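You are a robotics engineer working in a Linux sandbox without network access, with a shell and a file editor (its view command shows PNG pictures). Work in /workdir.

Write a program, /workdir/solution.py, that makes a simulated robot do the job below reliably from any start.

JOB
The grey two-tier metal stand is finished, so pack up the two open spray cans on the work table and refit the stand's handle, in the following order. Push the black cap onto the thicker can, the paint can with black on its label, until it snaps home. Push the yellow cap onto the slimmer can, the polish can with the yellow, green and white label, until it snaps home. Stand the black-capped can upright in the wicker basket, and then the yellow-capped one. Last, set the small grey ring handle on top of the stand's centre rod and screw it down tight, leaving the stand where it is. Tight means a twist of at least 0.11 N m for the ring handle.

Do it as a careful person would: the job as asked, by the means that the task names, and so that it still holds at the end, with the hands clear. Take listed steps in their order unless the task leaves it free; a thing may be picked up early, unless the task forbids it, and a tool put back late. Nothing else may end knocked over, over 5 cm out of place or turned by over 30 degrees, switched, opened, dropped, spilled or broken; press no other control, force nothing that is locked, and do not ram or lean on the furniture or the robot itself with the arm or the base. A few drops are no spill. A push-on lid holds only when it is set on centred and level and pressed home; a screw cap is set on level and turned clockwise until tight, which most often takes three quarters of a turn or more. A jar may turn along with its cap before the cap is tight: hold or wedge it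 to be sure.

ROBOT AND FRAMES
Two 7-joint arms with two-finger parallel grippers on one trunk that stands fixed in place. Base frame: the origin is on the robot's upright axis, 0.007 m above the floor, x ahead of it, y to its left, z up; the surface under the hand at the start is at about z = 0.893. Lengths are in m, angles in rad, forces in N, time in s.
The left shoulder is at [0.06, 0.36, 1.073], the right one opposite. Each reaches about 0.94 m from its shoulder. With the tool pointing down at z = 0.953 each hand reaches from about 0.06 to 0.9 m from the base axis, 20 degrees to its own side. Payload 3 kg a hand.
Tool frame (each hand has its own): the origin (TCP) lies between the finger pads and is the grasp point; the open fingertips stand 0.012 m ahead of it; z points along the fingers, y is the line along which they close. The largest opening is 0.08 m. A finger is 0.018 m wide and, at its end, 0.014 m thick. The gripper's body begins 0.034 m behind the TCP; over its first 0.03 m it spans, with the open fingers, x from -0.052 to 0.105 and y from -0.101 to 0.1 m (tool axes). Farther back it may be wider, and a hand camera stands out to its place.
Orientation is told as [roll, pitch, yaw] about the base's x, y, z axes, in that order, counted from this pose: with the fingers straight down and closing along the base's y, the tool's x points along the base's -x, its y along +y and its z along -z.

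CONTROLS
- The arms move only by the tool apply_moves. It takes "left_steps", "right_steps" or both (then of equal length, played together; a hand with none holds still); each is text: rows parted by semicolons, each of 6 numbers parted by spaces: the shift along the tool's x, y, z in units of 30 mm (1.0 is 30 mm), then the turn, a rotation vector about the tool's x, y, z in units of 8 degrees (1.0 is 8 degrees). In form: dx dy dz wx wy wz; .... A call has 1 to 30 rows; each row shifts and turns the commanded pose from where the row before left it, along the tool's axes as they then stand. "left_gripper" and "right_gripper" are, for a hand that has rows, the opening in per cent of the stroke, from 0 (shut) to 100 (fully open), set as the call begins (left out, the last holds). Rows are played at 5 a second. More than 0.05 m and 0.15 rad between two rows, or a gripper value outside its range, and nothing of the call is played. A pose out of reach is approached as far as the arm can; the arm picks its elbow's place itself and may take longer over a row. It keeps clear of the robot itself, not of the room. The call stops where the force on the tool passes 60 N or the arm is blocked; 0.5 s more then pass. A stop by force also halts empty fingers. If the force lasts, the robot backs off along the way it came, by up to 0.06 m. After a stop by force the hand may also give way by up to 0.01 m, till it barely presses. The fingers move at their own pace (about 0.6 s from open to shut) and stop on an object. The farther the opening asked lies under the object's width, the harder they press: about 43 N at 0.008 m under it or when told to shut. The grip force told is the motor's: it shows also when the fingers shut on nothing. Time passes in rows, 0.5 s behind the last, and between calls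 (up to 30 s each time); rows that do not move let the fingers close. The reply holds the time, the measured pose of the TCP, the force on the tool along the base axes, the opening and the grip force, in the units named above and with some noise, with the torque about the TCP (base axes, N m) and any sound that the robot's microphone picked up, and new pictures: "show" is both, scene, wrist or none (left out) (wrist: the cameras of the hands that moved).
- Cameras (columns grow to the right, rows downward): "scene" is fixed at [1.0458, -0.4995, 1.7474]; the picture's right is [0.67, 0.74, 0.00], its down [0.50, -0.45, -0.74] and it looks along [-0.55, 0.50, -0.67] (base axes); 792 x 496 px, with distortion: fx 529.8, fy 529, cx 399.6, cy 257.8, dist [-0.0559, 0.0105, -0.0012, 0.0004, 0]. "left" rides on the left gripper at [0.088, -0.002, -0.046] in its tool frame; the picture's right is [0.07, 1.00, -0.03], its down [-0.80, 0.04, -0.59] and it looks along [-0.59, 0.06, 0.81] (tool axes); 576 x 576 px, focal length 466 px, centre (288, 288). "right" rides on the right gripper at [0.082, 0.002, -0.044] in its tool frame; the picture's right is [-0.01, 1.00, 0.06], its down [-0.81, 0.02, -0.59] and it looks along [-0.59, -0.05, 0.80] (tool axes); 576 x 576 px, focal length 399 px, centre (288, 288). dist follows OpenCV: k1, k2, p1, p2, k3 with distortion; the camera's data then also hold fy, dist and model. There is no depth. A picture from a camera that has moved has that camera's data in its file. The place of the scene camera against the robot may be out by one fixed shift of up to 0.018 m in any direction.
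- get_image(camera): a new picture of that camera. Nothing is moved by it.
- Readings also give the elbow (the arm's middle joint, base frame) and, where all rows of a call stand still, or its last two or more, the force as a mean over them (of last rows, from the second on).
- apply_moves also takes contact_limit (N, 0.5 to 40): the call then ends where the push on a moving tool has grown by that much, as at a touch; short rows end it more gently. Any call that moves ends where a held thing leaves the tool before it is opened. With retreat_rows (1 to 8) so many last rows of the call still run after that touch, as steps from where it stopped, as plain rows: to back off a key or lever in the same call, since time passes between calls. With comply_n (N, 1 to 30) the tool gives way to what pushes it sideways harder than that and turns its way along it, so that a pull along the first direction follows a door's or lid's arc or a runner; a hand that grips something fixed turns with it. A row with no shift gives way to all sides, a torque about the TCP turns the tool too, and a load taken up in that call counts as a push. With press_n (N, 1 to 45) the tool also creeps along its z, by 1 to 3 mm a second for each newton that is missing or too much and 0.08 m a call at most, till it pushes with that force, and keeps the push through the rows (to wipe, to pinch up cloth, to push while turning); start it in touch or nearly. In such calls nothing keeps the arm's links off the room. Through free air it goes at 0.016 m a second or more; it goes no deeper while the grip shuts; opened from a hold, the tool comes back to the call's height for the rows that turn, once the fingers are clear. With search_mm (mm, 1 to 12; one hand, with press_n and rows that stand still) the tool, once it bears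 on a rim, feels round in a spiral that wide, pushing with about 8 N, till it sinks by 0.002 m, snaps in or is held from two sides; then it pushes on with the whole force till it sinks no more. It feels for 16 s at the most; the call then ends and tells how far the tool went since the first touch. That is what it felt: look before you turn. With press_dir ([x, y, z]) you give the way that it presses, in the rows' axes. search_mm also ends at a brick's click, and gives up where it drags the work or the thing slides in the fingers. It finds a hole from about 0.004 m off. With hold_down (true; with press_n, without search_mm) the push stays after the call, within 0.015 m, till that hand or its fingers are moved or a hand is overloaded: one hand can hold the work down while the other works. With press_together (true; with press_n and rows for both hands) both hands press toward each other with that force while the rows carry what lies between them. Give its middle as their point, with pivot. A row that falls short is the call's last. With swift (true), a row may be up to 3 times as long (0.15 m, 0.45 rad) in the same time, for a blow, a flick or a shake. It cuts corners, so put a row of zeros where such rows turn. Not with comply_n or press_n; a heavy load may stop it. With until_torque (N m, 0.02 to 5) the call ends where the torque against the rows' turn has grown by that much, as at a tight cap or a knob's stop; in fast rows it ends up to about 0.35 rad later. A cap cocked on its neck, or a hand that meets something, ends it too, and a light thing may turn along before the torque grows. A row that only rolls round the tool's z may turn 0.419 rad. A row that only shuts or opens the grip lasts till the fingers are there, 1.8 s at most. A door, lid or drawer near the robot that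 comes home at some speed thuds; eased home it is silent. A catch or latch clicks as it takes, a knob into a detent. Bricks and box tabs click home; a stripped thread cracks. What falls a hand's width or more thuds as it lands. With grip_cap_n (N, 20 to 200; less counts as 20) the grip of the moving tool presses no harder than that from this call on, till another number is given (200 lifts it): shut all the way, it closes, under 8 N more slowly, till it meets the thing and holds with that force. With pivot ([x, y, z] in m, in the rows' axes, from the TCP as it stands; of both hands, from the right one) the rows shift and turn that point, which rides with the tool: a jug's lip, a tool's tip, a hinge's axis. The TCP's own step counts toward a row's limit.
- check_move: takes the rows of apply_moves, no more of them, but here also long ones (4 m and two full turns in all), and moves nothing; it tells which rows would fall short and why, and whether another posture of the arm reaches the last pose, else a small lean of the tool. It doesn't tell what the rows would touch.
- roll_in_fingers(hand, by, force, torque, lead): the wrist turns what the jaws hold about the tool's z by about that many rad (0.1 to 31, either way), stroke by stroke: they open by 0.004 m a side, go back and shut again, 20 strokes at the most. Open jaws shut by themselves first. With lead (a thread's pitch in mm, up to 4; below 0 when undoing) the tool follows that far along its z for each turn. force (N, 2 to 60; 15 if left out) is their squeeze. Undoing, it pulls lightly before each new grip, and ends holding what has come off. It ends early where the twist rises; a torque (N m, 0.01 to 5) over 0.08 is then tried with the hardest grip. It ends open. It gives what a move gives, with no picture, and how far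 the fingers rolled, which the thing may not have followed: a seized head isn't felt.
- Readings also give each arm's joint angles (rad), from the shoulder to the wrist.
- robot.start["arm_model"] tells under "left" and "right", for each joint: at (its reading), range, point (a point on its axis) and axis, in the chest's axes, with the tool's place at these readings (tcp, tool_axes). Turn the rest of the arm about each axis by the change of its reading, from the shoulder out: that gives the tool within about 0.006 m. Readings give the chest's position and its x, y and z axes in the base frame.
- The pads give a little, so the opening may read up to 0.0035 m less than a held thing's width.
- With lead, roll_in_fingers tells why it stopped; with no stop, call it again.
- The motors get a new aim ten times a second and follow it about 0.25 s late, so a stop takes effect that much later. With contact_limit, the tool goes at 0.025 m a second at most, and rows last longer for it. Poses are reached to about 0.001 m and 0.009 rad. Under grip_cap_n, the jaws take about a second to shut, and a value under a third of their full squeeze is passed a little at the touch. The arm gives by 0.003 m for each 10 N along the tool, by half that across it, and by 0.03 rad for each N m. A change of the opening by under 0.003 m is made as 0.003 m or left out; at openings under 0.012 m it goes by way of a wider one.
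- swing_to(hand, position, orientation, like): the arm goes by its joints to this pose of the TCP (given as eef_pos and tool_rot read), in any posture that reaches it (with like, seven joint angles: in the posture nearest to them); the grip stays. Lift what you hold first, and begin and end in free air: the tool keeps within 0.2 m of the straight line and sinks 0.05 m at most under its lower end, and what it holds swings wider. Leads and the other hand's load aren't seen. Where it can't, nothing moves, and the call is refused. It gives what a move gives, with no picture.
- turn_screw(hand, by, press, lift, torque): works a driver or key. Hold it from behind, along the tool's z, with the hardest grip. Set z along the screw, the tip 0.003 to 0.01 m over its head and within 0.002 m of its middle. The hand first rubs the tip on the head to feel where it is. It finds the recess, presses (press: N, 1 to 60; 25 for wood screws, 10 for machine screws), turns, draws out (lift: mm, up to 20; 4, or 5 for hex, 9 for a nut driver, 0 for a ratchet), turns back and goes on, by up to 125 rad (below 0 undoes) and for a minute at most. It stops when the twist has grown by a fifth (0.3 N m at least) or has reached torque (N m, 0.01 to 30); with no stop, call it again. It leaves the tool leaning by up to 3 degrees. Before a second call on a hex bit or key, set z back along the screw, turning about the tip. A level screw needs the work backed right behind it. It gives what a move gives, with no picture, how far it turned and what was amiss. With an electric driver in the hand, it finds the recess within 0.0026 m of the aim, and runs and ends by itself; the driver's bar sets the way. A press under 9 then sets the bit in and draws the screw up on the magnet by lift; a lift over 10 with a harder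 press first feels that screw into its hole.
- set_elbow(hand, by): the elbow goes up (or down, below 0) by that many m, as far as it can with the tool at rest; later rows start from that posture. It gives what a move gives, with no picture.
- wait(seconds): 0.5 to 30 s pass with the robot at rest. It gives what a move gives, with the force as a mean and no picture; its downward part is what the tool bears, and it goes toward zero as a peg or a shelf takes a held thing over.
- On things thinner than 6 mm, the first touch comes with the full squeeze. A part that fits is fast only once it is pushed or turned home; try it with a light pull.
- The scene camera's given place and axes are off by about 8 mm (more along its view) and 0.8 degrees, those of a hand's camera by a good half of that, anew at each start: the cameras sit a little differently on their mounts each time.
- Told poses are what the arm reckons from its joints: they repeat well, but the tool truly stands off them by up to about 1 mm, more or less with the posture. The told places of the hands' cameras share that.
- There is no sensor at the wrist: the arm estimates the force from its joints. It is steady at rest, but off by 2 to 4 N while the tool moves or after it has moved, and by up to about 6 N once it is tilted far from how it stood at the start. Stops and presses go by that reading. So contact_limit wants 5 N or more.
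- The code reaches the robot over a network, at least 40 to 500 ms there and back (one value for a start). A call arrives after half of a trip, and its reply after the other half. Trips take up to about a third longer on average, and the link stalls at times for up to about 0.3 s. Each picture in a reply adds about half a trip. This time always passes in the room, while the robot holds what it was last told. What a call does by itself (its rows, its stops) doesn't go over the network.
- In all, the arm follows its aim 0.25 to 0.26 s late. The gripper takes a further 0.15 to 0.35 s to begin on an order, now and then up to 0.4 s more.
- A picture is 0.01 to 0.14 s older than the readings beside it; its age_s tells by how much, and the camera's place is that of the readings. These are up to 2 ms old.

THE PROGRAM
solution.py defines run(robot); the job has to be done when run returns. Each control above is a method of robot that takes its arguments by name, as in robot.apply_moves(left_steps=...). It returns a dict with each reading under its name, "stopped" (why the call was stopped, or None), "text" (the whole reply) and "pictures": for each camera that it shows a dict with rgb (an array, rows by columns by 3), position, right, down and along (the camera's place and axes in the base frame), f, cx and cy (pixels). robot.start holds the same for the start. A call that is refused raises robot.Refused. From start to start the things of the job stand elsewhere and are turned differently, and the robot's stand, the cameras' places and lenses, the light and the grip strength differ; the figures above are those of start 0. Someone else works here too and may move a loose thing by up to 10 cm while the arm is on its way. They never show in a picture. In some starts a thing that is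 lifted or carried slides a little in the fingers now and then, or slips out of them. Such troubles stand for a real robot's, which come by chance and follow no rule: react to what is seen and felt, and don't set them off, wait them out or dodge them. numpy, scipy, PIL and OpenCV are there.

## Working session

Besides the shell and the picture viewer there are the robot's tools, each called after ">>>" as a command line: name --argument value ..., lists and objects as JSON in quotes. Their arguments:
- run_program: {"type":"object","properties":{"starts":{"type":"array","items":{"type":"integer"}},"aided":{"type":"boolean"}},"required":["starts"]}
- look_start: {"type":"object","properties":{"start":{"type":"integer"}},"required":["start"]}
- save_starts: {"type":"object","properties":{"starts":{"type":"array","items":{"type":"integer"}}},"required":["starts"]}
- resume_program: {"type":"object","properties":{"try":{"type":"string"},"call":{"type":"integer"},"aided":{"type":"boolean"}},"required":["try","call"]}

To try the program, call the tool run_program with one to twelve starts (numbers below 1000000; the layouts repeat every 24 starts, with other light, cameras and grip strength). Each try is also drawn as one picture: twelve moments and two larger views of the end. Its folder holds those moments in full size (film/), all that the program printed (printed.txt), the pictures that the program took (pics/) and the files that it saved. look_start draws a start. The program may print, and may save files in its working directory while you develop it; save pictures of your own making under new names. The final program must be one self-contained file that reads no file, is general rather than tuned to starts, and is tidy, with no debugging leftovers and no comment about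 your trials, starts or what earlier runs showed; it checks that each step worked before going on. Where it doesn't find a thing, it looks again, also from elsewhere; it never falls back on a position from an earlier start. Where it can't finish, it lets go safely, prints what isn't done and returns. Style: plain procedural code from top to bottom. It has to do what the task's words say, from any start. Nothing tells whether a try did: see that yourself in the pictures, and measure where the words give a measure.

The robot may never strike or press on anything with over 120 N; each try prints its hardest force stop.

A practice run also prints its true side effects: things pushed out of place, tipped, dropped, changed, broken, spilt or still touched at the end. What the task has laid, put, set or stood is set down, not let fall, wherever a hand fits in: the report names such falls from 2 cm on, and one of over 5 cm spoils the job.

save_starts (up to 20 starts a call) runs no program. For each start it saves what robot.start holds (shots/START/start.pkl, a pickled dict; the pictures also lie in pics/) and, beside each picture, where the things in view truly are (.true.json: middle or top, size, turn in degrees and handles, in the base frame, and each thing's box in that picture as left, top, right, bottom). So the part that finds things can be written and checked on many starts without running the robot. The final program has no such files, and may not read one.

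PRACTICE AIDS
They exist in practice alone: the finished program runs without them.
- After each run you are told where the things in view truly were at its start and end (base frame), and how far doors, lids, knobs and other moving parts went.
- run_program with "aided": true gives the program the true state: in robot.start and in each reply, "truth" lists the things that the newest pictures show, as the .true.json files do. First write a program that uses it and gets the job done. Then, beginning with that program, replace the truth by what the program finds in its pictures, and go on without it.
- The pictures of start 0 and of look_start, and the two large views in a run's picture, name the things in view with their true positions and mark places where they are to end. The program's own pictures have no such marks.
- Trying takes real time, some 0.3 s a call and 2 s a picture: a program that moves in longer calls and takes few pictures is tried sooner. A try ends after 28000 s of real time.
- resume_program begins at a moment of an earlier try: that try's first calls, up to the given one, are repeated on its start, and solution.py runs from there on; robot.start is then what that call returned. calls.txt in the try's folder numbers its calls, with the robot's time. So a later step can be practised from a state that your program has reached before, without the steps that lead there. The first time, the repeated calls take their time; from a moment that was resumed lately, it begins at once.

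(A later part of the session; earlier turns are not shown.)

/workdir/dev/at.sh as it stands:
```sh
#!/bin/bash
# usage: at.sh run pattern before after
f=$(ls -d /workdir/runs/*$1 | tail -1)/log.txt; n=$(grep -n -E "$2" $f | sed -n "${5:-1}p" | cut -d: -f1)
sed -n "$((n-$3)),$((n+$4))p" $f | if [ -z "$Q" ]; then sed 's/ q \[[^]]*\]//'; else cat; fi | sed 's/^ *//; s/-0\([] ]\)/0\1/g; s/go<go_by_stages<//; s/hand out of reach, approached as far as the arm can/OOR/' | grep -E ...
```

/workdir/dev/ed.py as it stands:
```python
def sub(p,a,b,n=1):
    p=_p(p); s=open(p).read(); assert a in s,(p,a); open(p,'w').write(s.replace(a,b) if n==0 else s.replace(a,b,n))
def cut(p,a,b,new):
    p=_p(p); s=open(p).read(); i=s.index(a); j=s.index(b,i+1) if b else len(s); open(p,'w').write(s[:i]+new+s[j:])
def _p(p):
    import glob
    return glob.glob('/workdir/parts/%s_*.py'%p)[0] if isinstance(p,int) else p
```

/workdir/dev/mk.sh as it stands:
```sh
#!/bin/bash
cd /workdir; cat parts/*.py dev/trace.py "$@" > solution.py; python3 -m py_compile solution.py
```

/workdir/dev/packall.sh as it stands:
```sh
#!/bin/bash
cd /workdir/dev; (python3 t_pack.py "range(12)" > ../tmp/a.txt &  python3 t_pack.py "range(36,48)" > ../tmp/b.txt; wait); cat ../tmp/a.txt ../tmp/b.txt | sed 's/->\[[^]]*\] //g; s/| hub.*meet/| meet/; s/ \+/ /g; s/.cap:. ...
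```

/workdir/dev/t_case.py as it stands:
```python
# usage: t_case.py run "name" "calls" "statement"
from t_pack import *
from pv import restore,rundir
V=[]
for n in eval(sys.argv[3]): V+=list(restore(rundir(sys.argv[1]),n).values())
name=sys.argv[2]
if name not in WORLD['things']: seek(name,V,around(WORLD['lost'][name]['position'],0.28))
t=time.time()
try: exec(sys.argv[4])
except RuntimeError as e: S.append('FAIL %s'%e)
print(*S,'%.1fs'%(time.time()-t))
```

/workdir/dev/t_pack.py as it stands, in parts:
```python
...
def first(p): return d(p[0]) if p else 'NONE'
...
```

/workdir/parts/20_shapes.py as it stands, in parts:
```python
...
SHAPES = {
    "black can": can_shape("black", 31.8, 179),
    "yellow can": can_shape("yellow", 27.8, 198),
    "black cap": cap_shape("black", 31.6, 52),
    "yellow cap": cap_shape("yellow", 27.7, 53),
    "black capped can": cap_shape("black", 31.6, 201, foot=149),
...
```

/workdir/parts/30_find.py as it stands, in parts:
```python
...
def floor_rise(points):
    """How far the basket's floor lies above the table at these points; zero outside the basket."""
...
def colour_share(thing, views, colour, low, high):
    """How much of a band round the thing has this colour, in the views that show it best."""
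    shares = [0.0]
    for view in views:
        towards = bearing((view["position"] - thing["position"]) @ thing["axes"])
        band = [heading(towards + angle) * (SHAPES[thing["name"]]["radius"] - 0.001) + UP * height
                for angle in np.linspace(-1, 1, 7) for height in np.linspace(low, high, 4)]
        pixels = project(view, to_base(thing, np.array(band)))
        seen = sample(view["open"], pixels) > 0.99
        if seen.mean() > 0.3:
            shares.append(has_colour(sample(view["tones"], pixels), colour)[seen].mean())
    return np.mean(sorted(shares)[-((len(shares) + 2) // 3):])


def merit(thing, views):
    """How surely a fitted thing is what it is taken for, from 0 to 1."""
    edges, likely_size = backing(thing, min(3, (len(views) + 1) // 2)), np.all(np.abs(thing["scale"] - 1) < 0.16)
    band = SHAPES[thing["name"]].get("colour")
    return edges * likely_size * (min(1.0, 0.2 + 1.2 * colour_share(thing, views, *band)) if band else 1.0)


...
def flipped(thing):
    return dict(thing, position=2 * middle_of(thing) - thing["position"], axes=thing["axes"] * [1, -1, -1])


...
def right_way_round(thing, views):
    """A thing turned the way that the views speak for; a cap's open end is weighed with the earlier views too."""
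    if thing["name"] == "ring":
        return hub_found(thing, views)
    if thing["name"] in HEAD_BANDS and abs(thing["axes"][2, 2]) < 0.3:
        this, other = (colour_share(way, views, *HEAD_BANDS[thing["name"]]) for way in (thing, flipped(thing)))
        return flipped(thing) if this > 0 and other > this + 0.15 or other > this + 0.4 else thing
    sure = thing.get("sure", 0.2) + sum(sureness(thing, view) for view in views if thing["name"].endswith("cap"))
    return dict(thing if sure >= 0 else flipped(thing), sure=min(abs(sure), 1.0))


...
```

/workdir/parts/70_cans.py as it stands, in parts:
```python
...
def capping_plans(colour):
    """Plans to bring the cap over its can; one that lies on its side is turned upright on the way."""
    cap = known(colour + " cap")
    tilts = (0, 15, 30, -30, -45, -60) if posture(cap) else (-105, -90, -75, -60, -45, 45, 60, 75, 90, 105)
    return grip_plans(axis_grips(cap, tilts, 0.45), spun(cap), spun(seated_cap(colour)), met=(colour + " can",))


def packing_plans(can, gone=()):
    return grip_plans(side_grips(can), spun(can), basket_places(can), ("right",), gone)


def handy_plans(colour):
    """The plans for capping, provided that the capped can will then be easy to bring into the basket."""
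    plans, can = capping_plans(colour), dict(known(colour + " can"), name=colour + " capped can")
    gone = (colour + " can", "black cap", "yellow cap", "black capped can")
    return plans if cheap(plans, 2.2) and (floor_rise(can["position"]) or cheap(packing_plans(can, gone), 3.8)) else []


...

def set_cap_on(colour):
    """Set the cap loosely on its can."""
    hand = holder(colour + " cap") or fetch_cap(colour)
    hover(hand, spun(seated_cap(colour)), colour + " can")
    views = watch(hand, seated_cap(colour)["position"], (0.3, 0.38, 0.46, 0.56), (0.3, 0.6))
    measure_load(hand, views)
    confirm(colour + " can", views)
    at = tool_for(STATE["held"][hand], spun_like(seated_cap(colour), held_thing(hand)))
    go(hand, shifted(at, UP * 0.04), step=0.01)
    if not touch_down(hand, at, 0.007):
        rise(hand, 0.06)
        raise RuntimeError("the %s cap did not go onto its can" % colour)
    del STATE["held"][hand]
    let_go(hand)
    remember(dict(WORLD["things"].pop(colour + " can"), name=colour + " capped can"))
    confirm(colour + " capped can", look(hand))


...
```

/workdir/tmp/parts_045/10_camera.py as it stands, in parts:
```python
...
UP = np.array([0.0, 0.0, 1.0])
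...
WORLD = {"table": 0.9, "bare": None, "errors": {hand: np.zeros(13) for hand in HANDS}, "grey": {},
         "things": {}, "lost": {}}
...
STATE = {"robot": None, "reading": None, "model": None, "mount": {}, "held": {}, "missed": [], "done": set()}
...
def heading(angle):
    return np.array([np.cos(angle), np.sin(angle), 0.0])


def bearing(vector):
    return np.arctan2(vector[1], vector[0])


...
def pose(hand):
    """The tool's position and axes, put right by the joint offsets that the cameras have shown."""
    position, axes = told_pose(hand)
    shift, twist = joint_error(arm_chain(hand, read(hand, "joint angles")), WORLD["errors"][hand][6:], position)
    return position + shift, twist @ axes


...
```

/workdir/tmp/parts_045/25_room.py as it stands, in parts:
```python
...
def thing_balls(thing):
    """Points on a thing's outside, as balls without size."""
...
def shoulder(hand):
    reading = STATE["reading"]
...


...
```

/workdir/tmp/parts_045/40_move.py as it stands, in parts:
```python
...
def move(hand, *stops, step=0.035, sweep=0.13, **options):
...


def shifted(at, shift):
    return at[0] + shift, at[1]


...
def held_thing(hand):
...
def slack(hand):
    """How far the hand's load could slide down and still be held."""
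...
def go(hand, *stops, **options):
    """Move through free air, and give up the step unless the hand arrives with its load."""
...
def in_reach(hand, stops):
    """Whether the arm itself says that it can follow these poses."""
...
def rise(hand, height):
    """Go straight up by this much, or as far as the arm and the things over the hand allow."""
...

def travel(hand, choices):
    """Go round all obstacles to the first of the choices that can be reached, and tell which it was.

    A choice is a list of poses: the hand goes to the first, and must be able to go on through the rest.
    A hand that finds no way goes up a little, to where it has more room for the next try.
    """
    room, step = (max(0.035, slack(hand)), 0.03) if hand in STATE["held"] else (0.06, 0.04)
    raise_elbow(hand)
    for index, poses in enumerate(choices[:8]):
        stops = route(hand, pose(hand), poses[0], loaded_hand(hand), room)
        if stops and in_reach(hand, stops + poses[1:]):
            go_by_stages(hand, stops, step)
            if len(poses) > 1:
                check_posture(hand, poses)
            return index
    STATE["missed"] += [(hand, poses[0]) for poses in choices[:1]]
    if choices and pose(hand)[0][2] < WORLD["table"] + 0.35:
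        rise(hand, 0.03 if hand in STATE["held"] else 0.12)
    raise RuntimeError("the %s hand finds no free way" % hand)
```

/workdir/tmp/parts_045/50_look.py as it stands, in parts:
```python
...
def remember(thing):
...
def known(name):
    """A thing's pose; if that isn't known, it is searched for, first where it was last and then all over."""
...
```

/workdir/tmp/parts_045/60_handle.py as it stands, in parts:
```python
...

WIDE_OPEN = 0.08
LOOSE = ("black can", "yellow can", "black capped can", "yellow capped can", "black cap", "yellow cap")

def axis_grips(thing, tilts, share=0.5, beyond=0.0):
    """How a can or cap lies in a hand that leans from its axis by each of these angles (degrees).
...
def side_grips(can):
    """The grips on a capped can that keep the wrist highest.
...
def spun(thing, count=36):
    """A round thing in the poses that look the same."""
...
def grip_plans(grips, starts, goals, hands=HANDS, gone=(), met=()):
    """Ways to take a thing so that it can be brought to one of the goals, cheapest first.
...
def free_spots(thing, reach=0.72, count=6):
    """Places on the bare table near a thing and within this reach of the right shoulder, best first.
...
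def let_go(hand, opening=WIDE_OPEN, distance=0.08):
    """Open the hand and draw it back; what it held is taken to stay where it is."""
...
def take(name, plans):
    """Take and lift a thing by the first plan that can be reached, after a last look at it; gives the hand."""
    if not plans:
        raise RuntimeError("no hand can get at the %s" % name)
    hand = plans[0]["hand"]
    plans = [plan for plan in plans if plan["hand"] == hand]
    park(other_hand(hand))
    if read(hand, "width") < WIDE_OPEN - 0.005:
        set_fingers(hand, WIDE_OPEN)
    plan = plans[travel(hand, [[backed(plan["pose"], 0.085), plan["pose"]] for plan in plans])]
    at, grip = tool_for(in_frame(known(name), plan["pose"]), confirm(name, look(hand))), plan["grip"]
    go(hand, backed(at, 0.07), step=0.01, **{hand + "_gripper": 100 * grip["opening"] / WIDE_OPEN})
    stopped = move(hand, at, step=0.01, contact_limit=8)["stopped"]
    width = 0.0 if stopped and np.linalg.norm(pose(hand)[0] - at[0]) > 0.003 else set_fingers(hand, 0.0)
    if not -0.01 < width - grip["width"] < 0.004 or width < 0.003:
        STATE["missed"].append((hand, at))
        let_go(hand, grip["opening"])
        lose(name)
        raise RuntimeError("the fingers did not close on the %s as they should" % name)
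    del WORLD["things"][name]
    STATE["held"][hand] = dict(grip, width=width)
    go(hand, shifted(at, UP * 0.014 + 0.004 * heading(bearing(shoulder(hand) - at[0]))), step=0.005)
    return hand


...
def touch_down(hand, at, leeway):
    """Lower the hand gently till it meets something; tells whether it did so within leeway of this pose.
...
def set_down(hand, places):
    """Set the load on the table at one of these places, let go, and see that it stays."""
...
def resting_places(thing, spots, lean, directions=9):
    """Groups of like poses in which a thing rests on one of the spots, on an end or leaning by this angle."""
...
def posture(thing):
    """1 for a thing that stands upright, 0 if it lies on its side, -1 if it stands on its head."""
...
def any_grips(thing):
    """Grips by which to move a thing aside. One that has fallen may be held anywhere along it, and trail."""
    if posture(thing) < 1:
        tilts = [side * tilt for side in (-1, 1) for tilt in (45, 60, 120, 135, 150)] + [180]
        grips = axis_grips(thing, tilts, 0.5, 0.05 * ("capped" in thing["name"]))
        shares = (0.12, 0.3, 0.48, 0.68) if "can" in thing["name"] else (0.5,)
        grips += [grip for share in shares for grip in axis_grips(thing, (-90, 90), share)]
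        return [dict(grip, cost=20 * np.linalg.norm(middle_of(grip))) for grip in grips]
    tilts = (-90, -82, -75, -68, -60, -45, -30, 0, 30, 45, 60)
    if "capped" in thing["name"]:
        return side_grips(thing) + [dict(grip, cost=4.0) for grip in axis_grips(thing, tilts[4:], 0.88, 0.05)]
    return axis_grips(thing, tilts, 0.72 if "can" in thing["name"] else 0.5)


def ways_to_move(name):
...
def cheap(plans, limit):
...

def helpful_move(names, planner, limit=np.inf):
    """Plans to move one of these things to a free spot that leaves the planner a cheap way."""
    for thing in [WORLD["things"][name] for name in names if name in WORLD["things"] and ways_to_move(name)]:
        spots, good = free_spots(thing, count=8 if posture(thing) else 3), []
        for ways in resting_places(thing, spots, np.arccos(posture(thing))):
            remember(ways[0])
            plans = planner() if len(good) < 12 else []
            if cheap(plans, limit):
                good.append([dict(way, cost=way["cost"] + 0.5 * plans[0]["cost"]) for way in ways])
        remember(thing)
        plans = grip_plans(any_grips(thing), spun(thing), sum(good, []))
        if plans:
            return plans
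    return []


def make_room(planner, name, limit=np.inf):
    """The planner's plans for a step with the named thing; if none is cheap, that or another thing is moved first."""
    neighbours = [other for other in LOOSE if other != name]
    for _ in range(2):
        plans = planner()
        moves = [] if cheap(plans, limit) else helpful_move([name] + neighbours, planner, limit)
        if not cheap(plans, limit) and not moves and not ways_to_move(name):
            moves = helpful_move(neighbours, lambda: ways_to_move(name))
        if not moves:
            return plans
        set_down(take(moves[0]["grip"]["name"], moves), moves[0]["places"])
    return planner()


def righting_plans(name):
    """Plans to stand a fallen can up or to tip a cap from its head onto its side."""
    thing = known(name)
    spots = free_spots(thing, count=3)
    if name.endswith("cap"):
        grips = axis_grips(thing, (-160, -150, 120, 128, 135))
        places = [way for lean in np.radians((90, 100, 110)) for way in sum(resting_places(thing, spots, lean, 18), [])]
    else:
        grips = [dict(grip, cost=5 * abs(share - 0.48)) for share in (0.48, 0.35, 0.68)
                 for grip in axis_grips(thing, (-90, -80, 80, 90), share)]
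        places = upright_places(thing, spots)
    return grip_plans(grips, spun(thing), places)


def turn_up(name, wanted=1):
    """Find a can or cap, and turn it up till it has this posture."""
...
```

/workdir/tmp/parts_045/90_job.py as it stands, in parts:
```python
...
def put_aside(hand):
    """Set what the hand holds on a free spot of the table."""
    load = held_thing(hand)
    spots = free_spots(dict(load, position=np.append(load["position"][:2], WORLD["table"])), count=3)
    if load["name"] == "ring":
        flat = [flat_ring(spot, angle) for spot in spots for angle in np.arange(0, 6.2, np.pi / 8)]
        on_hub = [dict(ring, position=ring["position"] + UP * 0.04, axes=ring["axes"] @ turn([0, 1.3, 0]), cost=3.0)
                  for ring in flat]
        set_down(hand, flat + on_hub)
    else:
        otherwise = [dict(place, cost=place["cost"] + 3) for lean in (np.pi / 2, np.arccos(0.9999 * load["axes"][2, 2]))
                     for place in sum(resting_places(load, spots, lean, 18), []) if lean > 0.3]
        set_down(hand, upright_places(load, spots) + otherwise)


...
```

```bash
cd /workdir/dev && cat > e_.py <<'E'
from ed import *
sub(30,'''has this colour, in the views that show it best."""
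    shares = [0.0]''','''has this colour, in the views that show it best; None if none does."""
    shares = []''')
sub(30,'''    return np.mean(sorted(shares)[-((len(shares) + 2) // 3):])''','''    return np.mean(sorted(shares)[-1 - len(shares) // 3:]) if shares else None''')
sub(30,'''    band = SHAPES[thing["name"]].get("colour")
    return edges * likely_size * (min(1.0, 0.2 + 1.2 * colour_share(thing, views, *band)) if band else 1.0)''','''    band = SHAPES[thing["name"]].get("colour")
    coloured = (colour_share(thing, views, *band) or 0.0) if band else 1.0
    return edges * likely_size * min(1.0, 0.2 + 1.2 * coloured)''')
sub(30,'''        return flipped(thing) if this > 0 and other > this + 0.15 or other > this + 0.4 else thing''','''        return flipped(thing) if None not in (this, other) and other > this + 0.2 else thing''')

# a cap that pops at the grip or the lift
sub(60,'''    stopped = move(hand, at, step=0.01, contact_limit=8)["stopped"]
''','''    stopped, done = move(hand, at, step=0.01, contact_limit=8)["stopped"], set(STATE["done"])
''')
sub(60,'''    go(hand, shifted(at, UP * 0.014 + 0.004 * heading(bearing(shoulder(hand) - at[0]))), step=0.005)
    return hand
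''','''    inward = heading(bearing(shoulder(hand) - at[0]))
    go(hand, shifted(at, UP * 0.005), shifted(at, UP * 0.014 + 0.004 * inward), step=0.005)
    if done - STATE["done"]:
        touch_down(hand, at, 0.005)
        STATE["missed"].append((hand, at))
        let_go(hand)
        raise RuntimeError("a cap came loose at the grip on the %s" % name)
    return hand
''')
sub(60,'''    if "capped" in thing["name"]:
        return side_grips(thing) + [dict(grip, cost=4.0) for grip in axis_grips(thing, tilts[4:], 0.88, 0.05)]
''','''    if "capped" in thing["name"]:
        snapped = thing["name"].replace("capped can", "cap") in STATE["done"]
        by_cap = [dict(grip, cost=BY_THE_CAP) for grip in axis_grips(thing, tilts[4:], 0.88, 0.05) if snapped]
        return side_grips(thing) + by_cap
''')
sub(60,'WIDE_OPEN = 0.08\n','WIDE_OPEN, BY_THE_CAP = 0.08, 4.0\n')
cut(60,'def helpful_move','def righting_plans','''def helpful_move(names, planner, limit=np.inf):
    """Plans to move one of these things to a free spot that leaves the planner a cheap way.

    A can is carried by its cap only if nothing else helps.
    """
    last_resort = []
    for thing in [WORLD["things"][name] for name in names if name in WORLD["things"] and ways_to_move(name)]:
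        spots, good = free_spots(thing, count=8 if posture(thing) else 3), []
        for ways in resting_places(thing, spots, np.arccos(posture(thing))):
            remember(ways[0])
            plans = planner() if len(good) < 12 else []
            if cheap(plans, limit):
                good.append([dict(way, cost=way["cost"] + 0.5 * plans[0]["cost"]) for way in ways])
        remember(thing)
        plans = grip_plans(any_grips(thing), spun(thing), sum(good, []))
        if plans and plans[0]["grip"].get("cost") != BY_THE_CAP:
            return plans
        last_resort = last_resort or plans
    return last_resort


def make_room(planner, name, limit=np.inf):
    """The planner's plans for a step with the named thing; if none is cheap, that or another thing is moved first."""
    neighbours = [other for other in LOOSE if other != name]
    for _ in range(2):
        plans = planner()
        if cheap(plans, limit):
            return plans
        moves = helpful_move([name] + neighbours, planner, limit)
        if not moves and not cheap(plans, limit + 1.5) and limit < np.inf:
            moves = helpful_move([name] + neighbours, planner, plans[0]["cost"] - 1.5 if plans else np.inf)
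        if not moves and not ways_to_move(name):
            moves = helpful_move(neighbours, lambda: ways_to_move(name))
        if not moves:
            return plans
        set_down(take(moves[0]["grip"]["name"], moves), moves[0]["places"])
    return planner()


''')
cut(70,'def handy_plans','def set_cap_on','''def plans_ahead(colour):
    """The plans for packing a can that has no cap yet, provided that it is easy to cap where it stands."""
    plans, can = capping_plans(colour), dict(known(colour + " can"), name=colour + " capped can")
    if not cheap(plans, 2.2):
        return []
    gone = (colour + " can", "black cap", "yellow cap", "black capped can")
    return plans if floor_rise(can["position"]) else packing_plans(can, gone)


def fetch_cap(colour):
    """Take the cap, first bringing its can or something in the way to a better place if need be; gives the hand."""
    turn_up(colour + " can")
    turn_up(colour + " cap", 0)
    make_room(lambda: plans_ahead(colour), colour + " can", 3.8)
    return take(colour + " cap", make_room(lambda: capping_plans(colour), colour + " cap"))


''')
# a load that has slid
sub(40,'''def travel(hand, choices):''','''def clear_of_sliding(hand, stops, goal):
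    """The route, ending so high over the goal that its load can't have slid down that far on the way."""
    highest = max(position[2] for position, _ in stops + [pose(hand)])
    return stops[:-1] + [shifted(stops[-1], UP * max(min(highest, goal[0][2] + slack(hand)) - stops[-1][0][2], 0))]


def travel(hand, choices):''')
sub(40,'''        if stops and in_reach(hand, stops + poses[1:]):''','''        stops = stops and clear_of_sliding(hand, stops, poses[-1]) if len(poses) > 1 else stops
        if stops and in_reach(hand, stops + poses[1:]):''')
sub(90,'''    load = held_thing(hand)
    spots = free_spots''','''    if thing_balls(held_thing(hand))[:, 2].min() < WORLD["table"] + slack(hand):
        rise(hand, 0.025)
    load = held_thing(hand)
    spots = free_spots''')
E
python3 e_.py; ./packall.sh
```

```text
 0 bcan:r c2.4 t30 tw-0.4>-0.6 b0.9>0.8 | bcan:r c2.5 t-80 tw-1.4>-0.6 b1.5>2.2 | ycan:r c1.9 t-74 tw1.5>1.0 b1.1>2.0 | meet45 [ 0.55 -0.05 0.2 ] 20.5s
 1 bcan:l c4.3 t45 tw0.6>0.9 b0.7>0.9 | bcan:r c3.5 t-80 tw1.9>1.6 b1.1>1.0 | ycan:r c3.4 t-68 tw1.3>1.1 b1.1>1.3 | meet63 [ 0.55 -0.05 0.2 ] 10.7s
 2 bcan:r c3.0 t45 tw0.8>0.9 b0.8>0.9 ycan:r c1.8 t30 tw0.0>0.6 b0.8>0.9 | bcan:r c4.1 t-82 tw2.0>1.0 b1.0>1.9 | ycan:r c3.8 t-72 tw2.1>2.2 b0.6>0.6 | meet59 [ 0.55 -0.05 0.2 ] 21.8s
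 3 bcan:r c3.7 t45 tw0.6>1.0 b0.6>1.0 | bcan:r c2.5 t-76 tw-0.8>-0.5 b2.1>2.1 | ycan:r c1.9 t-72 tw1.4>0.7 b1.3>2.1 | meet48 [ 0.55 -0.05 0.24] 18.0s
 4 bcan:r c2.5 t30 tw-0.4>-0.6 b0.9>1.0 | bcan:r c2.7 t-78 tw-1.2>-0.6 b1.8>2.1 | ycan:r c2.8 t-66 tw1.3>0.8 b0.8>1.9 | meet55 [ 0.55 -0.05 0.2 ] 17.6s
 5 | bcan:r c2.6 t-74 tw1.6>1.3 b1.1>1.3 | ycan:r c2.7 t-74 tw1.6>1.1 b0.8>1.5 | meet56 [ 0.55 -0.05 0.2 ] 3.9s
 6 bcan:r c5.2 t-45 tw-0.8>-0.3 b0.8>1.8 | bcan:r c3.5 t-84 tw-0.6>0.5 b2.3>2.4 | ycan:r c2.6 t-74 tw1.4>0.8 b1.3>2.1 | meet38 [0.6 0. 0.2] 18.7s
 7 ycan:r c3.4 t-0 tw0.0>0.0 b1.3>1.0 | bcan:r c3.4 t-80 tw-1.6>-0.6 b1.2>2.1 | ycan:r c1.6 t-70 tw0.2>0.6 b2.3>2.1 | meet28 [ 0.55 -0.1 0.28] 19.3s
 8 bcan:r c1.6 t-0 tw0.0>-0.0 b1.3>1.0 | bcan:r c3.0 t-74 tw0.4>1.1 b2.3>1.6 | ycan:r c3.1 t-72 tw1.5>1.1 b0.8>1.5 | meet63 [ 0.55 -0.05 0.2 ] 12.1s
 9 ycan:r c2.5 t-30 tw-0.0>-0.6 b0.9>0.9 | bcan:r c3.6 t-78 tw2.1>1.7 b0.8>0.9 | ycan:r c2.7 t-68 tw1.1>0.9 b1.7>1.7 | meet59 [ 0.55 -0.05 0.2 ] 14.4s
10 bcan:r c3.0 t-45 tw-0.5>-0.2 b0.7>2.0 ycan:r c5.5 t-82 tw-1.6>-1.3 b0.6>1.8 | bcan:r c2.8 t-82 tw-1.5>-0.8 b1.5>2.2 | ycan:r c2.0 t-74 tw-1.2>-1.2 b1.7>1.6 | meet57 [ 0.55 -0.05 0.2 ] 28.1s
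11 ycan:l c3.4 t60 tw-0.9>-0.8 b0.6>1.6 | bcan:r c2.6 t-76 tw1.2>1.6 b1.7>1.0 | ycan:r c2.2 t-72 tw0.9>0.9 b2.0>1.9 | meet64 [ 0.55 -0.05 0.2 ] 13.2s
36 | bcan:r c3.4 t-76 tw1.5>1.8 b1.2>0.8 | ycan:r c2.4 t-72 tw1.3>0.7 b1.4>2.1 | meet52 [ 0.55 -0.1 0.2 ] 5.1s
37 bcan:l c3.3 t45 tw0.7>0.9 b0.9>0.9 | bcan:r c3.5 t-84 tw1.3>1.6 b1.7>1.1 | ycan:r c2.7 t-70 tw1.4>0.8 b1.2>1.9 | meet58 [ 0.55 -0.1 0.2 ] 11.8s
38 bcan:r c3.5 t45 tw0.1>1.0 b0.5>0.9 | bcan:r c3.4 t-78 tw1.2>1.3 b1.7>1.4 | ycan:r c2.8 t-72 tw1.5>1.0 b1.0>1.7 | meet50 [ 0.55 -0.15 0.2 ] 10.6s
39 | bcan:r c3.1 t-78 tw1.1>0.6 b2.0>2.0 | ycan:r c2.4 t-74 tw1.6>0.7 b0.8>2.2 | meet32 [ 0.55 -0.05 0.28] 6.2s
40 bcan:r c3.1 t-30 tw-0.5>-0.5 b0.9>1.5 | bcan:r c3.8 t-78 tw-1.4>-0.6 b1.4>2.1 | ycan:r c2.8 t-70 tw-1.4>-0.8 b1.0>2.0 | meet48 [ 0.55 -0.1 0.2 ] 18.3s
41 bcan:r c3.0 t-82 tw-1.6>-0.9 b1.3>2.0 | bcan:r c3.0 t-82 tw-0.9>-0.6 b2.0>2.2 | ycan:r c2.7 t-68 tw-1.4>-0.8 b0.9>2.0 | meet50 [ 0.55 -0.1 0.2 ] 12.1s
42 | bcan:r c2.5 t-76 tw1.1>1.5 b1.8>1.1 | ycan:r c2.3 t-72 tw1.6>1.1 b0.8>1.6 | meet43 [ 0.55 -0.15 0.2 ] 4.5s
43 | bcan:r c3.6 t-78 tw1.5>0.7 b1.2>2.0 | ycan:r c1.9 t-72 tw-1.1>-0.6 b1.8>2.2 | meet41 [0.6 0. 0.2] 5.8s
44 | bcan:r c2.6 t-80 tw-1.5>-2.0 b1.3>1.0 | ycan:r c1.8 t-74 tw-1.0>-0.6 b2.0>2.1 | meet48 [ 0.55 -0.1 0.2 ] 6.0s
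45 | bcan:r c3.0 t-78 tw-1.5>-0.6 b1.2>2.0 | ycan:r c1.8 t-66 tw-1.1>-0.6 b1.6>2.1 | meet42 [ 0.55 -0.15 0.2 ] 6.4s
46 bcan:r c1.7 t-0 tw-0.0>-0.0 b1.1>1.0 | bcan:r c2.6 t-74 tw1.0>0.6 b1.7>2.0 | ycan:r c1.9 t-72 tw1.2>0.7 b1.7>2.2 | meet48 [ 0.55 -0.1 0.2 ] 20.7s
47 | bcan:r c3.4 t-82 tw1.5>1.7 b1.4>1.1 | ycan:r c2.1 t-70 tw1.2>0.9 b1.5>1.9 | meet61 [ 0.55 -0.05 0.2 ] 3.9s
```

```bash
cd /workdir/dev && cat > e_.py <<'E'
from ed import *
cut(40,'def clear_of_sliding','def travel','''def safe_end(hand, stops, goal):
    """The end of a route, raised so far over the goal that the load can't have slid down that far on the way."""
    level = min(max(position[2] for position, _ in stops + [pose(hand)]), goal[0][2] + slack(hand))
    return shifted(stops[-1], UP * max(level - stops[-1][0][2], 0))


''')
sub(40,'''        stops = stops and clear_of_sliding(hand, stops, poses[-1]) if len(poses) > 1 else stops
''','''        if stops and len(poses) > 1 and hand in STATE["held"]:
            stops[-1] = safe_end(hand, stops, poses[-1])
''')
E
python3 e_.py; python3 t_case.py 047_start122 "black can" "[13]" "STATE['done']=set(); seq()"; python3 t_case.py 047_start122 "black capped can" "[87]" "
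ftake(name, make_room(lambda: packing_plans(known(name)), name, 4.8)); fset('right',basket_places(STATE['held']['right']))"
```

```text
bcan:r c3.7 t45 ->[0.68 0.  ] tw0.8>0.9 b0.8>0.9 bcap:l c0.2 t-0 ycan:r c2.1 t30 ->[ 0.76 -0.18] tw0.2>0.6 b0.9>0.9 ycap:r c0.3 t-0 | bcan:l c4.2 t-82 ->[ 0.64 -0.06] tw1.4>1.3 b1.6>1.7 bcan:r c4.8 t-82 ->[ 0.74 -0.52] tw2.0>1.9 b1.0>0.8 | ycan:r c3.8 t-72 ->[ 0.61 -0.63] tw-1.2>-1.5 b1.6>1.1 | hub NONE ring:r c0.6 t0 ->[0.48 0.16] tw0.0>0.0 b1.0>0.9 meet59 [ 0.55 -0.05  0.2 ] 60.9s
bcan:r c7.4 t30 ->[0.68 0.  ] tw0.2>0.5 b0.9>0.9 bcan:r c4.4 t-82 ->[ 0.74 -0.52] tw1.4>1.9 b1.6>0.8 6.5s
```

```bash
cd /workdir/dev && cat > e_.py <<'E'
from ed import *
sub(60,'''        moves = helpful_move([name] + neighbours, planner, limit)
        if not moves and not cheap(plans, limit + 1.5) and limit < np.inf:
            moves = helpful_move([name] + neighbours, planner, plans[0]["cost"] - 1.5 if plans else np.inf)
''','''        cost = plans[0]["cost"] if plans else np.inf
        moves = helpful_move([name] + neighbours, planner, min(limit, cost - 0.7))
        if not moves and cost - 1.5 > limit:
            moves = helpful_move([name] + neighbours, planner, cost - 1.5)
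''')
E
python3 e_.py; python3 t_case.py 047_start122 "black can" "[13]" "STATE['done']=set(); seq()"; cd ..; dev/mk.sh
```

```text
bcan:r c3.7 t45 ->[0.68 0.  ] tw0.8>0.9 b0.8>0.9 bcap:l c0.2 t-0 ycan:r c2.1 t30 ->[ 0.76 -0.18] tw0.2>0.6 b0.9>0.9 ycap:r c0.3 t-0 | bcan:l c4.2 t-82 ->[ 0.64 -0.06] tw1.4>1.3 b1.6>1.7 bcan:r c4.8 t-82 ->[ 0.74 -0.52] tw2.0>1.9 b1.0>0.8 | ycan:r c3.8 t-72 ->[ 0.61 -0.63] tw-1.2>-1.5 b1.6>1.1 | hub NONE ring:r c0.6 t0 ->[0.48 0.16] tw0.0>0.0 b1.0>0.9 meet59 [ 0.55 -0.05  0.2 ] 59.6s
```

>>> run_program --starts '[122,134,167,120,121,123,124,125,126,127,129,130]'

```text
start 122: the program ran to its end; ended at 1332 s after 519 calls; force stops 0; side effects: spray paint tipped; wicker basket was pushed out of place; picture: runs/049_start122/film.png
truly, at the start (base frame, m): spray can middle [0.905, -0.229, 1.0], turned -53.0 degrees; furniture polish can middle [0.891, -0.093, 1.006], turned 41.0 degrees; wicker basket top [0.649, -0.576, 0.936], turned 55.0 degrees; two-tier stand middle [0.649, 0.356, 1.057], turned 100.0 degrees
truly, at the end (base frame, m): spray can middle [0.626, -0.384, 1.014], turned -146.0 degrees; furniture polish can middle [0.466, -0.48, 1.03], turned 99.0 degrees; wicker basket top [0.534, -0.441, 0.926], turned 4.0 degrees; two-tier stand middle [0.649, 0.356, 1.057], turned 100.0 degrees; lid middle [0.466, -0.471, 1.123], turned 47.0 degrees; lid middle [0.624, -0.319, 1.072], turned 12.0 degrees
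Trying again, since the yellow capped can did not come to stand on the basket's floor.
Trying again, since the yellow capped can did not come to rest where it should.
Trying again, since the basket is not where it should be.
Trying again, since the yellow capped can did not come to stand on the basket's floor.
Trying again, since the right hand finds no free way.
Trying again, since no hand can get at the black capped can.
Trying again, since no hand can get at the black capped can.
Trying again, since no hand can get at the black capped can.
Trying again, since no hand can get at the black capped can.
Trying again, since no hand can get at the black capped can.
Trying again, since no hand can get at the black capped can.
Trying again, since no hand can get at the black capped can.
Trying again, since no hand can get at the black capped can.
Trying again, since no hand can get at the black capped can.
Trying again, since no hand can get at the black capped can.
Trying again, since no hand can get at the black capped can.
Trying again, since no hand can get at the black capped can.
Trying again, since no hand can get at the black capped can.
Trying again, since no hand can get at the black capped can.
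Trying again, since no hand can get at the black capped can.
Not done: stand the black-capped can in the basket.
Not done: set the ring handle on the stand's rod.
Not done: screw the ring handle down tight.

start 134: the program ran to its end; ended at 663 s after 301 calls; force stops 0; side effects: none; picture: runs/049_start134/film.png
truly, at the start (base frame, m): spray can middle [0.972, -0.248, 0.986], turned -48.0 degrees; furniture polish can middle [0.809, 0.014, 0.997], turned 105.0 degrees; wicker basket top [0.62, -0.65, 0.924], turned 86.0 degrees; two-tier stand middle [0.643, 0.297, 1.047], turned -5.0 degrees
truly, at the end (base frame, m): spray can middle [0.67, -0.585, 1.005], turned 35.0 degrees; furniture polish can middle [0.604, -0.672, 1.028], turned 71.0 degrees; wicker basket top [0.62, -0.65, 0.924], turned 86.0 degrees; two-tier stand middle [0.643, 0.297, 1.047], turned -5.0 degrees; ring handle middle [0.67, 0.322, 1.109], turned -18.0 degrees
Trying again, since the black can slipped out of the fingers.
Trying again, since the ring slipped out of the fingers.
Trying again, since the ring slipped out of the fingers.
Giving up, since the ring was not found.
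Not done: set the ring handle on the stand's rod.
Not done: screw the ring handle down tight.

start 167: the program ran to its end; ended at 1028 s after 454 calls; force stops 0; side effects: wicker basket was pushed out of place; picture: runs/049_start167/film.png
truly, at the start (base frame, m): spray can middle [0.833, -0.074, 0.997], turned 140.0 degrees; furniture polish can middle [0.624, 0.134, 1.002], turned 23.0 degrees; wicker basket top [0.672, -0.492, 0.93], turned 77.0 degrees; two-tier stand middle [0.563, 0.419, 1.055], turned 97.0 degrees; white paint lid middle [0.808, 0.234, 1.002], turned 85.0 degrees
truly, at the end (base frame, m): spray can middle [0.715, -0.445, 1.013], turned 75.0 degrees; furniture polish can middle [0.782, -0.47, 1.014], turned -53.0 degrees; wicker basket top [0.673, -0.563, 0.935], turned 65.0 degrees; two-tier stand middle [0.563, 0.419, 1.055], turned 97.0 degrees
Trying again, since the black capped can slipped out of the fingers.
Trying again, since the black capped can slipped out of the fingers.
Trying again, since the black capped can slipped out of the fingers.
Trying again, since the right hand did not reach its place.
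Trying again, since the ring slipped out of the fingers.
Trying again, since the ring slipped out of the fingers.
Trying again, since the ring slipped out of the fingers.
Giving up, since the ring was not found.
Not done: set the ring handle on the stand's rod.
Not done: screw the ring handle down tight.

start 120: the program ran to its end; ended at 611 s after 282 calls; force stops 0; side effects: none; picture: runs/049_start120/film.png
truly, at the start (base frame, m): spray can middle [0.857, -0.113, 0.984], turned 69.0 degrees; furniture polish can middle [0.667, 0.19, 0.997], turned -24.0 degrees; wicker basket top [0.588, -0.272, 0.9], turned -177.0 degrees; two-tier stand middle [0.562, 0.425, 1.043], turned 105.0 degrees
truly, at the end (base frame, m): spray can middle [0.686, -0.308, 0.991], turned 63.0 degrees; furniture polish can middle [0.492, -0.24, 1.004], turned -23.0 degrees; wicker basket top [0.588, -0.272, 0.9], turned -177.0 degrees; two-tier stand middle [0.565, 0.428, 1.043], turned 102.0 degrees; ring handle middle [0.565, 0.428, 1.228], turned -35.0 degrees; lid middle [0.492, -0.24, 1.103], turned 41.0 degrees

start 121: the program ran to its end; ended at 712 s after 274 calls; force stops 0; side effects: none; picture: runs/049_start121/film.png
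truly, at the start (base frame, m): spray can middle [0.891, 0.033, 0.994], turned 164.0 degrees; furniture polish can middle [0.772, 0.085, 0.994], turned -106.0 degrees; wicker basket top [0.763, -0.52, 0.93], turned 76.0 degrees; two-tier stand middle [0.496, 0.433, 1.052], turned 179.0 degrees
truly, at the end (base frame, m): spray can middle [0.828, -0.453, 1.012], turned 146.0 degrees; furniture polish can middle [0.76, -0.551, 1.024], turned -149.0 degrees; wicker basket top [0.764, -0.52, 0.93], turned 76.0 degrees; two-tier stand middle [0.502, 0.434, 1.052], turned 178.0 degrees; ring handle middle [0.502, 0.434, 1.237], turned -30.0 degrees

start 123: the program ran to its end; ended at 670 s after 278 calls; force stops 0; side effects: none; picture: runs/049_start123/film.png
truly, at the start (base frame, m): spray can middle [0.934, -0.139, 0.989], turned -108.0 degrees; furniture polish can middle [0.799, -0.046, 1.002], turned 140.0 degrees; wicker basket top [0.545, -0.357, 0.91], turned 174.0 degrees; two-tier stand middle [0.608, 0.355, 1.052], turned -91.0 degrees; ring handle middle [0.516, 0.165, 0.908], turned 89.0 degrees; lid middle [0.567, 0.053, 0.929], turned 134.0 degrees; lid middle [0.517, -0.111, 0.927], turned 138.0 degrees
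truly, at the end (base frame, m): spray can middle [0.464, -0.392, 0.997], turned -98.0 degrees; furniture polish can middle [0.574, -0.395, 1.01], turned 40.0 degrees; two-tier stand middle [0.61, 0.354, 1.052], turned -91.0 degrees; ring handle middle [0.61, 0.354, 1.237], turned -37.0 degrees; lid middle [0.464, -0.392, 1.078], turned 73.0 degrees; lid middle [0.574, -0.395, 1.105], turned 127.0 degrees

start 124: the program ran to its end; ended at 918 s after 388 calls; force stops 0; side effects: none; picture: runs/049_start124/film.png
truly, at the start (base frame, m): spray can middle [0.903, -0.186, 0.979], turned 159.0 degrees; furniture polish can middle [0.787, 0.168, 0.981], turned -68.0 degrees; wicker basket top [0.626, -0.322, 0.899], turned -179.0 degrees; two-tier stand middle [0.72, 0.414, 1.04], turned 177.0 degrees; lid middle [0.556, 0.11, 0.915], turned 99.0 degrees
truly, at the end (base frame, m): spray can middle [0.553, -0.369, 0.987], turned -71.0 degrees; furniture polish can middle [0.682, -0.37, 0.989], turned -158.0 degrees; two-tier stand middle [0.719, 0.407, 1.04], turned 175.0 degrees; lid middle [0.553, -0.369, 1.07], turned -122.0 degrees; ring handle middle [0.719, 0.407, 1.226], turned -43.0 degrees
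Trying again, since the black capped can slipped out of the fingers.
Trying again, since the black capped can slipped out of the fingers.
Trying again, since the black capped can slipped out of the fingers.

start 125: the program ran to its end; ended at 746 s after 309 calls; force stops 0; side effects: none; picture: runs/049_start125/film.png
truly, at the start (base frame, m): spray can middle [0.673, 0.03, 0.977], turned -156.0 degrees; furniture polish can middle [0.837, 0.019, 0.996], turned 167.0 degrees; wicker basket top [0.718, -0.551, 0.92], turned 94.0 degrees; two-tier stand middle [0.499, 0.38, 1.043], turned -175.0 degrees
truly, at the end (base frame, m): spray can middle [0.76, -0.479, 0.995], turned 161.0 degrees; furniture polish can middle [0.707, -0.571, 1.026], turned 153.0 degrees; wicker basket top [0.718, -0.551, 0.92], turned 94.0 degrees; two-tier stand middle [0.5, 0.383, 1.043], turned 178.0 degrees; ring handle middle [0.5, 0.383, 1.228], turned -39.0 degrees
Trying again, since the black cap slipped out of the fingers.

start 126: the program ran to its end; ended at 640 s after 281 calls; force stops 0; side effects: none; picture: runs/049_start126/film.png
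truly, at the start (base frame, m): spray can middle [0.875, -0.064, 1.001], turned 116.0 degrees; furniture polish can middle [0.658, 0.17, 1.01], turned 60.0 degrees; wicker basket top [0.609, -0.327, 0.913], turned -174.0 degrees; two-tier stand middle [0.456, 0.375, 1.055], turned 174.0 degrees; wicker basket middle [0.609, -0.327, 0.971], turned -174.0 degrees; plastic scraper middle [0.63, -0.571, 0.918], turned 104.0 degrees; lid middle [0.529, -0.112, 0.933], turned 91.0 degrees
truly, at the end (base frame, m): spray can middle [0.531, -0.365, 1.009], turned 6.0 degrees; furniture polish can middle [0.668, -0.304, 1.018], turned 62.0 degrees; two-tier stand middle [0.455, 0.374, 1.055], turned 169.0 degrees; ring handle middle [0.455, 0.374, 1.24], turned -34.0 degrees; lid middle [0.531, -0.365, 1.099], turned -5.0 degrees; lid middle [0.668, -0.304, 1.118], turned 140.0 degrees

start 127: the program ran to its end; ended at 608 s after 247 calls; force stops 0; side effects: none; picture: runs/049_start127/film.png
truly, at the start (base frame, m): spray can middle [0.874, -0.1, 0.99], turned 86.0 degrees; furniture polish can middle [0.647, 0.089, 0.996], turned -38.0 degrees; wicker basket top [0.539, -0.306, 0.907], turned -175.0 degrees; two-tier stand middle [0.578, 0.265, 1.049], turned -84.0 degrees
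truly, at the end (base frame, m): spray can middle [0.448, -0.284, 0.998], turned 149.0 degrees; furniture polish can middle [0.568, -0.268, 1.004], turned -16.0 degrees; wicker basket top [0.539, -0.306, 0.907], turned -175.0 degrees; two-tier stand middle [0.579, 0.265, 1.049], turned -85.0 degrees; ring handle middle [0.579, 0.265, 1.235], turned -40.0 degrees; lid middle [0.448, -0.284, 1.083], turned 173.0 degrees; lid middle [0.568, -0.268, 1.096], turned 119.0 degrees

start 129: the program ran to its end; ended at 1014 s after 353 calls; force stops 0; side effects: none; picture: runs/049_start129/film.png
truly, at the start (base frame, m): spray can middle [0.719, -0.046, 0.987], turned -61.0 degrees; furniture polish can middle [0.877, -0.024, 0.992], turned 141.0 degrees; wicker basket top [0.705, -0.486, 0.925], turned 72.0 degrees; two-tier stand middle [0.468, 0.389, 1.047], turned -176.0 degrees
truly, at the end (base frame, m): spray can middle [0.779, -0.4, 1.003], turned -95.0 degrees; furniture polish can middle [0.647, -0.519, 1.026], turned -171.0 degrees; wicker basket top [0.705, -0.486, 0.925], turned 72.0 degrees; two-tier stand middle [0.479, 0.395, 1.047], turned -166.0 degrees; ring handle middle [0.479, 0.395, 1.233], turned -19.0 degrees; lid middle [0.653, -0.513, 1.115], turned 64.0 degrees

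start 130: the program ran to its end; ended at 1142 s after 429 calls; force stops 0; side effects: none; picture: runs/049_start130/film.png
truly, at the start (base frame, m): spray can middle [0.961, -0.259, 1.004], turned 100.0 degrees; furniture polish can middle [0.936, -0.027, 1.015], turned 84.0 degrees; wicker basket top [0.679, -0.319, 0.917], turned -174.0 degrees; two-tier stand middle [0.699, 0.31, 1.06], turned -168.0 degrees
truly, at the end (base frame, m): spray can middle [0.599, -0.358, 1.011], turned -9.0 degrees; furniture polish can middle [0.712, -0.332, 1.022], turned -121.0 degrees; two-tier stand middle [0.693, 0.308, 1.06], turned -178.0 degrees; lid middle [0.599, -0.358, 1.099], turned 5.0 degrees; ring handle middle [0.693, 0.308, 1.245], turned 126.0 degrees
Trying again, since the yellow capped can slipped out of the fingers.
Trying again, since the ring slipped out of the fingers.
```

```bash
cd /workdir; X='go<go_by|^[0-9]+ t[0-9]+ travel|look<measure' dev/at.sh 049_start122 "did not come to stand" 60 50
```

```text
route:  (4.3s)
141 t376 look<take<take r [588 -123 1058] [-2 82 -112] F [0 1 -2] Tz0.19 w80.0
remember: black capped can [619 -40 907] m0.86 s1.042  
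142 t377 go<take<take r [594 -112 1055] [0 82 -108] F [0 -1 -3] Tz0.07 w80.0
143 t381 take<take<set_in_basket r [616 -45 1045] [-2 82 -111] F [-1 0 0] Tz0.26 w80.0
144 t383 set_fingers<take<take r [616 -46 1045] [-2 82 -111] F [0 0 0] Tz0.28 w68.6
145 t384 go<take<take r [614 -49 1060] [0 82 -109] F [0 0 -8] Tz0.08 w68.6
route:  (4.7s)
148 t396 check_posture<travel<hover r [750 -512 1162] [4 73 -151] F [-2 0 -8] Tz0.26 w68.6 right OOR: row 1
151 t402 look<watch<set_in_basket r [750 -512 1162] [4 73 -151] F [0 1 -8] Tz0.22 w68.6
measure_load: [-137.2 0.0 25.3] sup 0 | black capped can [738 -520 1024] m-1.00 s1.042  
152 t407 touch_down<set_in_basket<pack_can r [749 -514 1073] [2 73 -153] F [-1 1 -8] Tz0.27 w68.6
153 t410 touch_down<set_in_basket<pack_can r [748 -513 1064] [4 73 -151] F [-1 1 -6] Tz0.32 w68.6 STOP 8 (right hand): touch
154 t411 check_load<touch_down<set_in_basket r [748 -514 1064] [3 73 -151] F [-1 1 -7] Tz0.29 w68.6
remember: black capped can [736 -522 926] m-1.00 s1.042  
155 t412 set_fingers<let_go<set_in_basket r [748 -514 1064] [4 73 -151] F [-2 0 -2] Tz0.25 w79.7
156 t414 let_go<set_in_basket<pack_can r [730 -521 1069] [4 73 -151] F [0 0 -2] Tz0.29 w79.7
157 t416 let_go<set_in_basket<pack_can r [679 -545 1086] [4 73 -151] F [1 2 -4] Tz0.16 w79.7
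remember: black capped can [736 -521 924] m-1.00 s1.042  
158 t418 rise<set_in_basket<pack_can r [680 -545 1208] [3 73 -151] F [0 1 -5] Tz-0.02 w79.7
remember: basket [647 -577 927] m1.00 s1.099  
remember: black capped can [738 -522 924] m0.82 s1.042  
take yellow capped can r c3.7 t-72 r c3.7 t-72
178 t484 look<take<take r [712 -251 1084] [1 72 -123] F [0 1 -3] Tz0.02 w79.7
remember: yellow capped can [758 -179 907] m0.97 s1.006  
179 t485 go<take<take r [718 -240 1080] [0 72 -124] F [0 0 -3] Tz0.09 w79.7
180 t489 take<take<set_in_basket r [753 -184 1058] [0 72 -124] F [-1 0 -3] Tz0.10 w79.7
181 t491 set_fingers<take<take r [753 -184 1059] [-1 72 -124] F [1 1 -3] Tz0.08 w57.4
182 t492 go<take<take r [751 -184 1073] [0 72 -123] F [0 1 -1] Tz0.15 w57.5
route:  (3.2s)
187 t507 look<watch<set_in_basket r [624 -581 1190] [-12 65 -106] F [2 1 -5] Tz0.24 w56.3
measure_load: [-142.6 0.0 52.3] sup 0 | yellow capped can [610 -592 1040] m-1.00 s1.006  
188 t510 touch_down<set_in_basket<pack_can r [625 -581 1164] [-12 65 -106] F [1 2 -5] Tz0.19 w56.3 STOP 4 (right hand): touch
189 t512 check_load<touch_down<set_in_basket r [624 -581 1164] [-12 65 -106] F [1 2 -5] Tz0.20 w56.3
190 t513 touch_down<set_in_basket<pack_can r [625 -580 1164] [-12 64 -106] F [1 1 -5] Tz0.15 w56.3 STOP 2 (right hand): touch
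191 t514 check_load<touch_down<set_in_basket r [625 -580 1164] [-12 64 -106] F [1 1 -5] Tz0.15 w56.3
192 t515 touch_down<set_in_basket<pack_can r [624 -581 1164] [-12 65 -106] F [0 2 -5] Tz0.12 w56.3 STOP 1 (right hand): touch
193 t516 check_load<touch_down<set_in_basket r [624 -580 1164] [-12 65 -106] F [0 1 -6] Tz0.11 w56.3
194 t518 rise<set_in_basket<pack_can r [625 -581 1264] [-12 65 -106] F [1 1 -7] Tz-0.07 w56.3
PRINT Trying again, since the yellow capped can did not come to stand on the basket's floor.
197 t525 touch_down<set_down<put_aside r [476 -327 1138] [2 72 -119] F [1 1 -7] Tz0.09 w56.4 STOP 1 (right hand): touch
198 t526 check_load<touch_down<set_down r [476 -326 1139] [0 72 -120] F [2 0 -6] Tz0.10 w56.3
199 t527 touch_down<set_down<put_aside r [475 -326 1139] [0 72 -121] F [1 0 -6] Tz0.06 w56.3 STOP 2 (right hand): touch
200 t529 check_load<touch_down<set_down r [476 -326 1138] [0 72 -120] F [1 1 -4] Tz0.08 w56.3
201 t530 touch_down<set_down<put_aside r [476 -326 1138] [0 72 -120] F [1 0 -5] Tz0.07 w56.3 STOP 1 (right hand): touch
202 t531 check_load<touch_down<set_down r [476 -326 1138] [0 72 -120] F [1 0 -6] Tz0.09 w56.3
203 t532 rise<set_down<put_aside r [476 -325 1143] [0 72 -120] F [1 0 -8] Tz0.03 w56.3
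204 t533 lower_and_let_go<set_down<put_aside r [476 -326 1138] [0 72 -120] F [0 -1 -7] Tz0.14 w56.3 STOP 3 (right hand): touch
remember: yellow capped can [478 -321 987] m-1.00 s1.006  
205 t534 set_fingers<let_go<lower_and_let_go r [476 -326 1139] [0 72 -120] F [0 -1 -3] Tz0.12 w80.0
206 t536 let_go<lower_and_let_go<set_down r [466 -342 1145] [0 72 -120] F [0 2 -3] Tz-0.04 w80.0
207 t538 let_go<lower_and_let_go<set_down r [437 -391 1164] [0 72 -120] F [0 1 -1] Tz0.12 w80.0
PRINT Trying again, since the yellow capped can did not come to rest where it should.
208 t539 rise<look_round<known r [438 -391 1236] [0 72 -120] F [2 2 -3] Tz0.17 w80.0
214 t554 look<look_round<known r [341 -182 1308] [-3 -3 -32] F [1 0 0] Tz0.00 w80.0
215 t556 raise_elbow<travel<point_camera r [342 -182 1308] [-3 -3 -32] F [1 0 -1] Tz-0.01 w80.0 right OOR: row 1
218 t559 look<look_round<known r [363 -324 1296] [4 6 4] F [1 1 -1] Tz0.12 w80.0
221 t564 look<look_round<known r [340 -459 1308] [-3 -3 59] F [0 1 -2] Tz0.09 w80.0
remember: yellow capped can [457 -369 919] m0.74 s1.006  
222 t581 raise_elbow<travel<point_camera r [341 -458 1308] [-3 -3 59] F [0 0 0] Tz0.00 w80.0 right OOR: row 1
PRINT Trying again, since the basket is not where it should be.
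238 t615 look<look_round<known r [580 -395 1309] [-1 -3 -60] F [0 0 0] Tz-0.04 w80.0
241 t620 look<look_round<known r [542 -509 1292] [-7 7 -3] F [1 1 1] Tz0.05 w80.0
244 t623 look<look_round<known r [465 -644 1309] [-1 -3 30] F [1 1 -2] Tz0.05 w80.0
remember: basket [540 -446 918] m1.00 s1.089  
```

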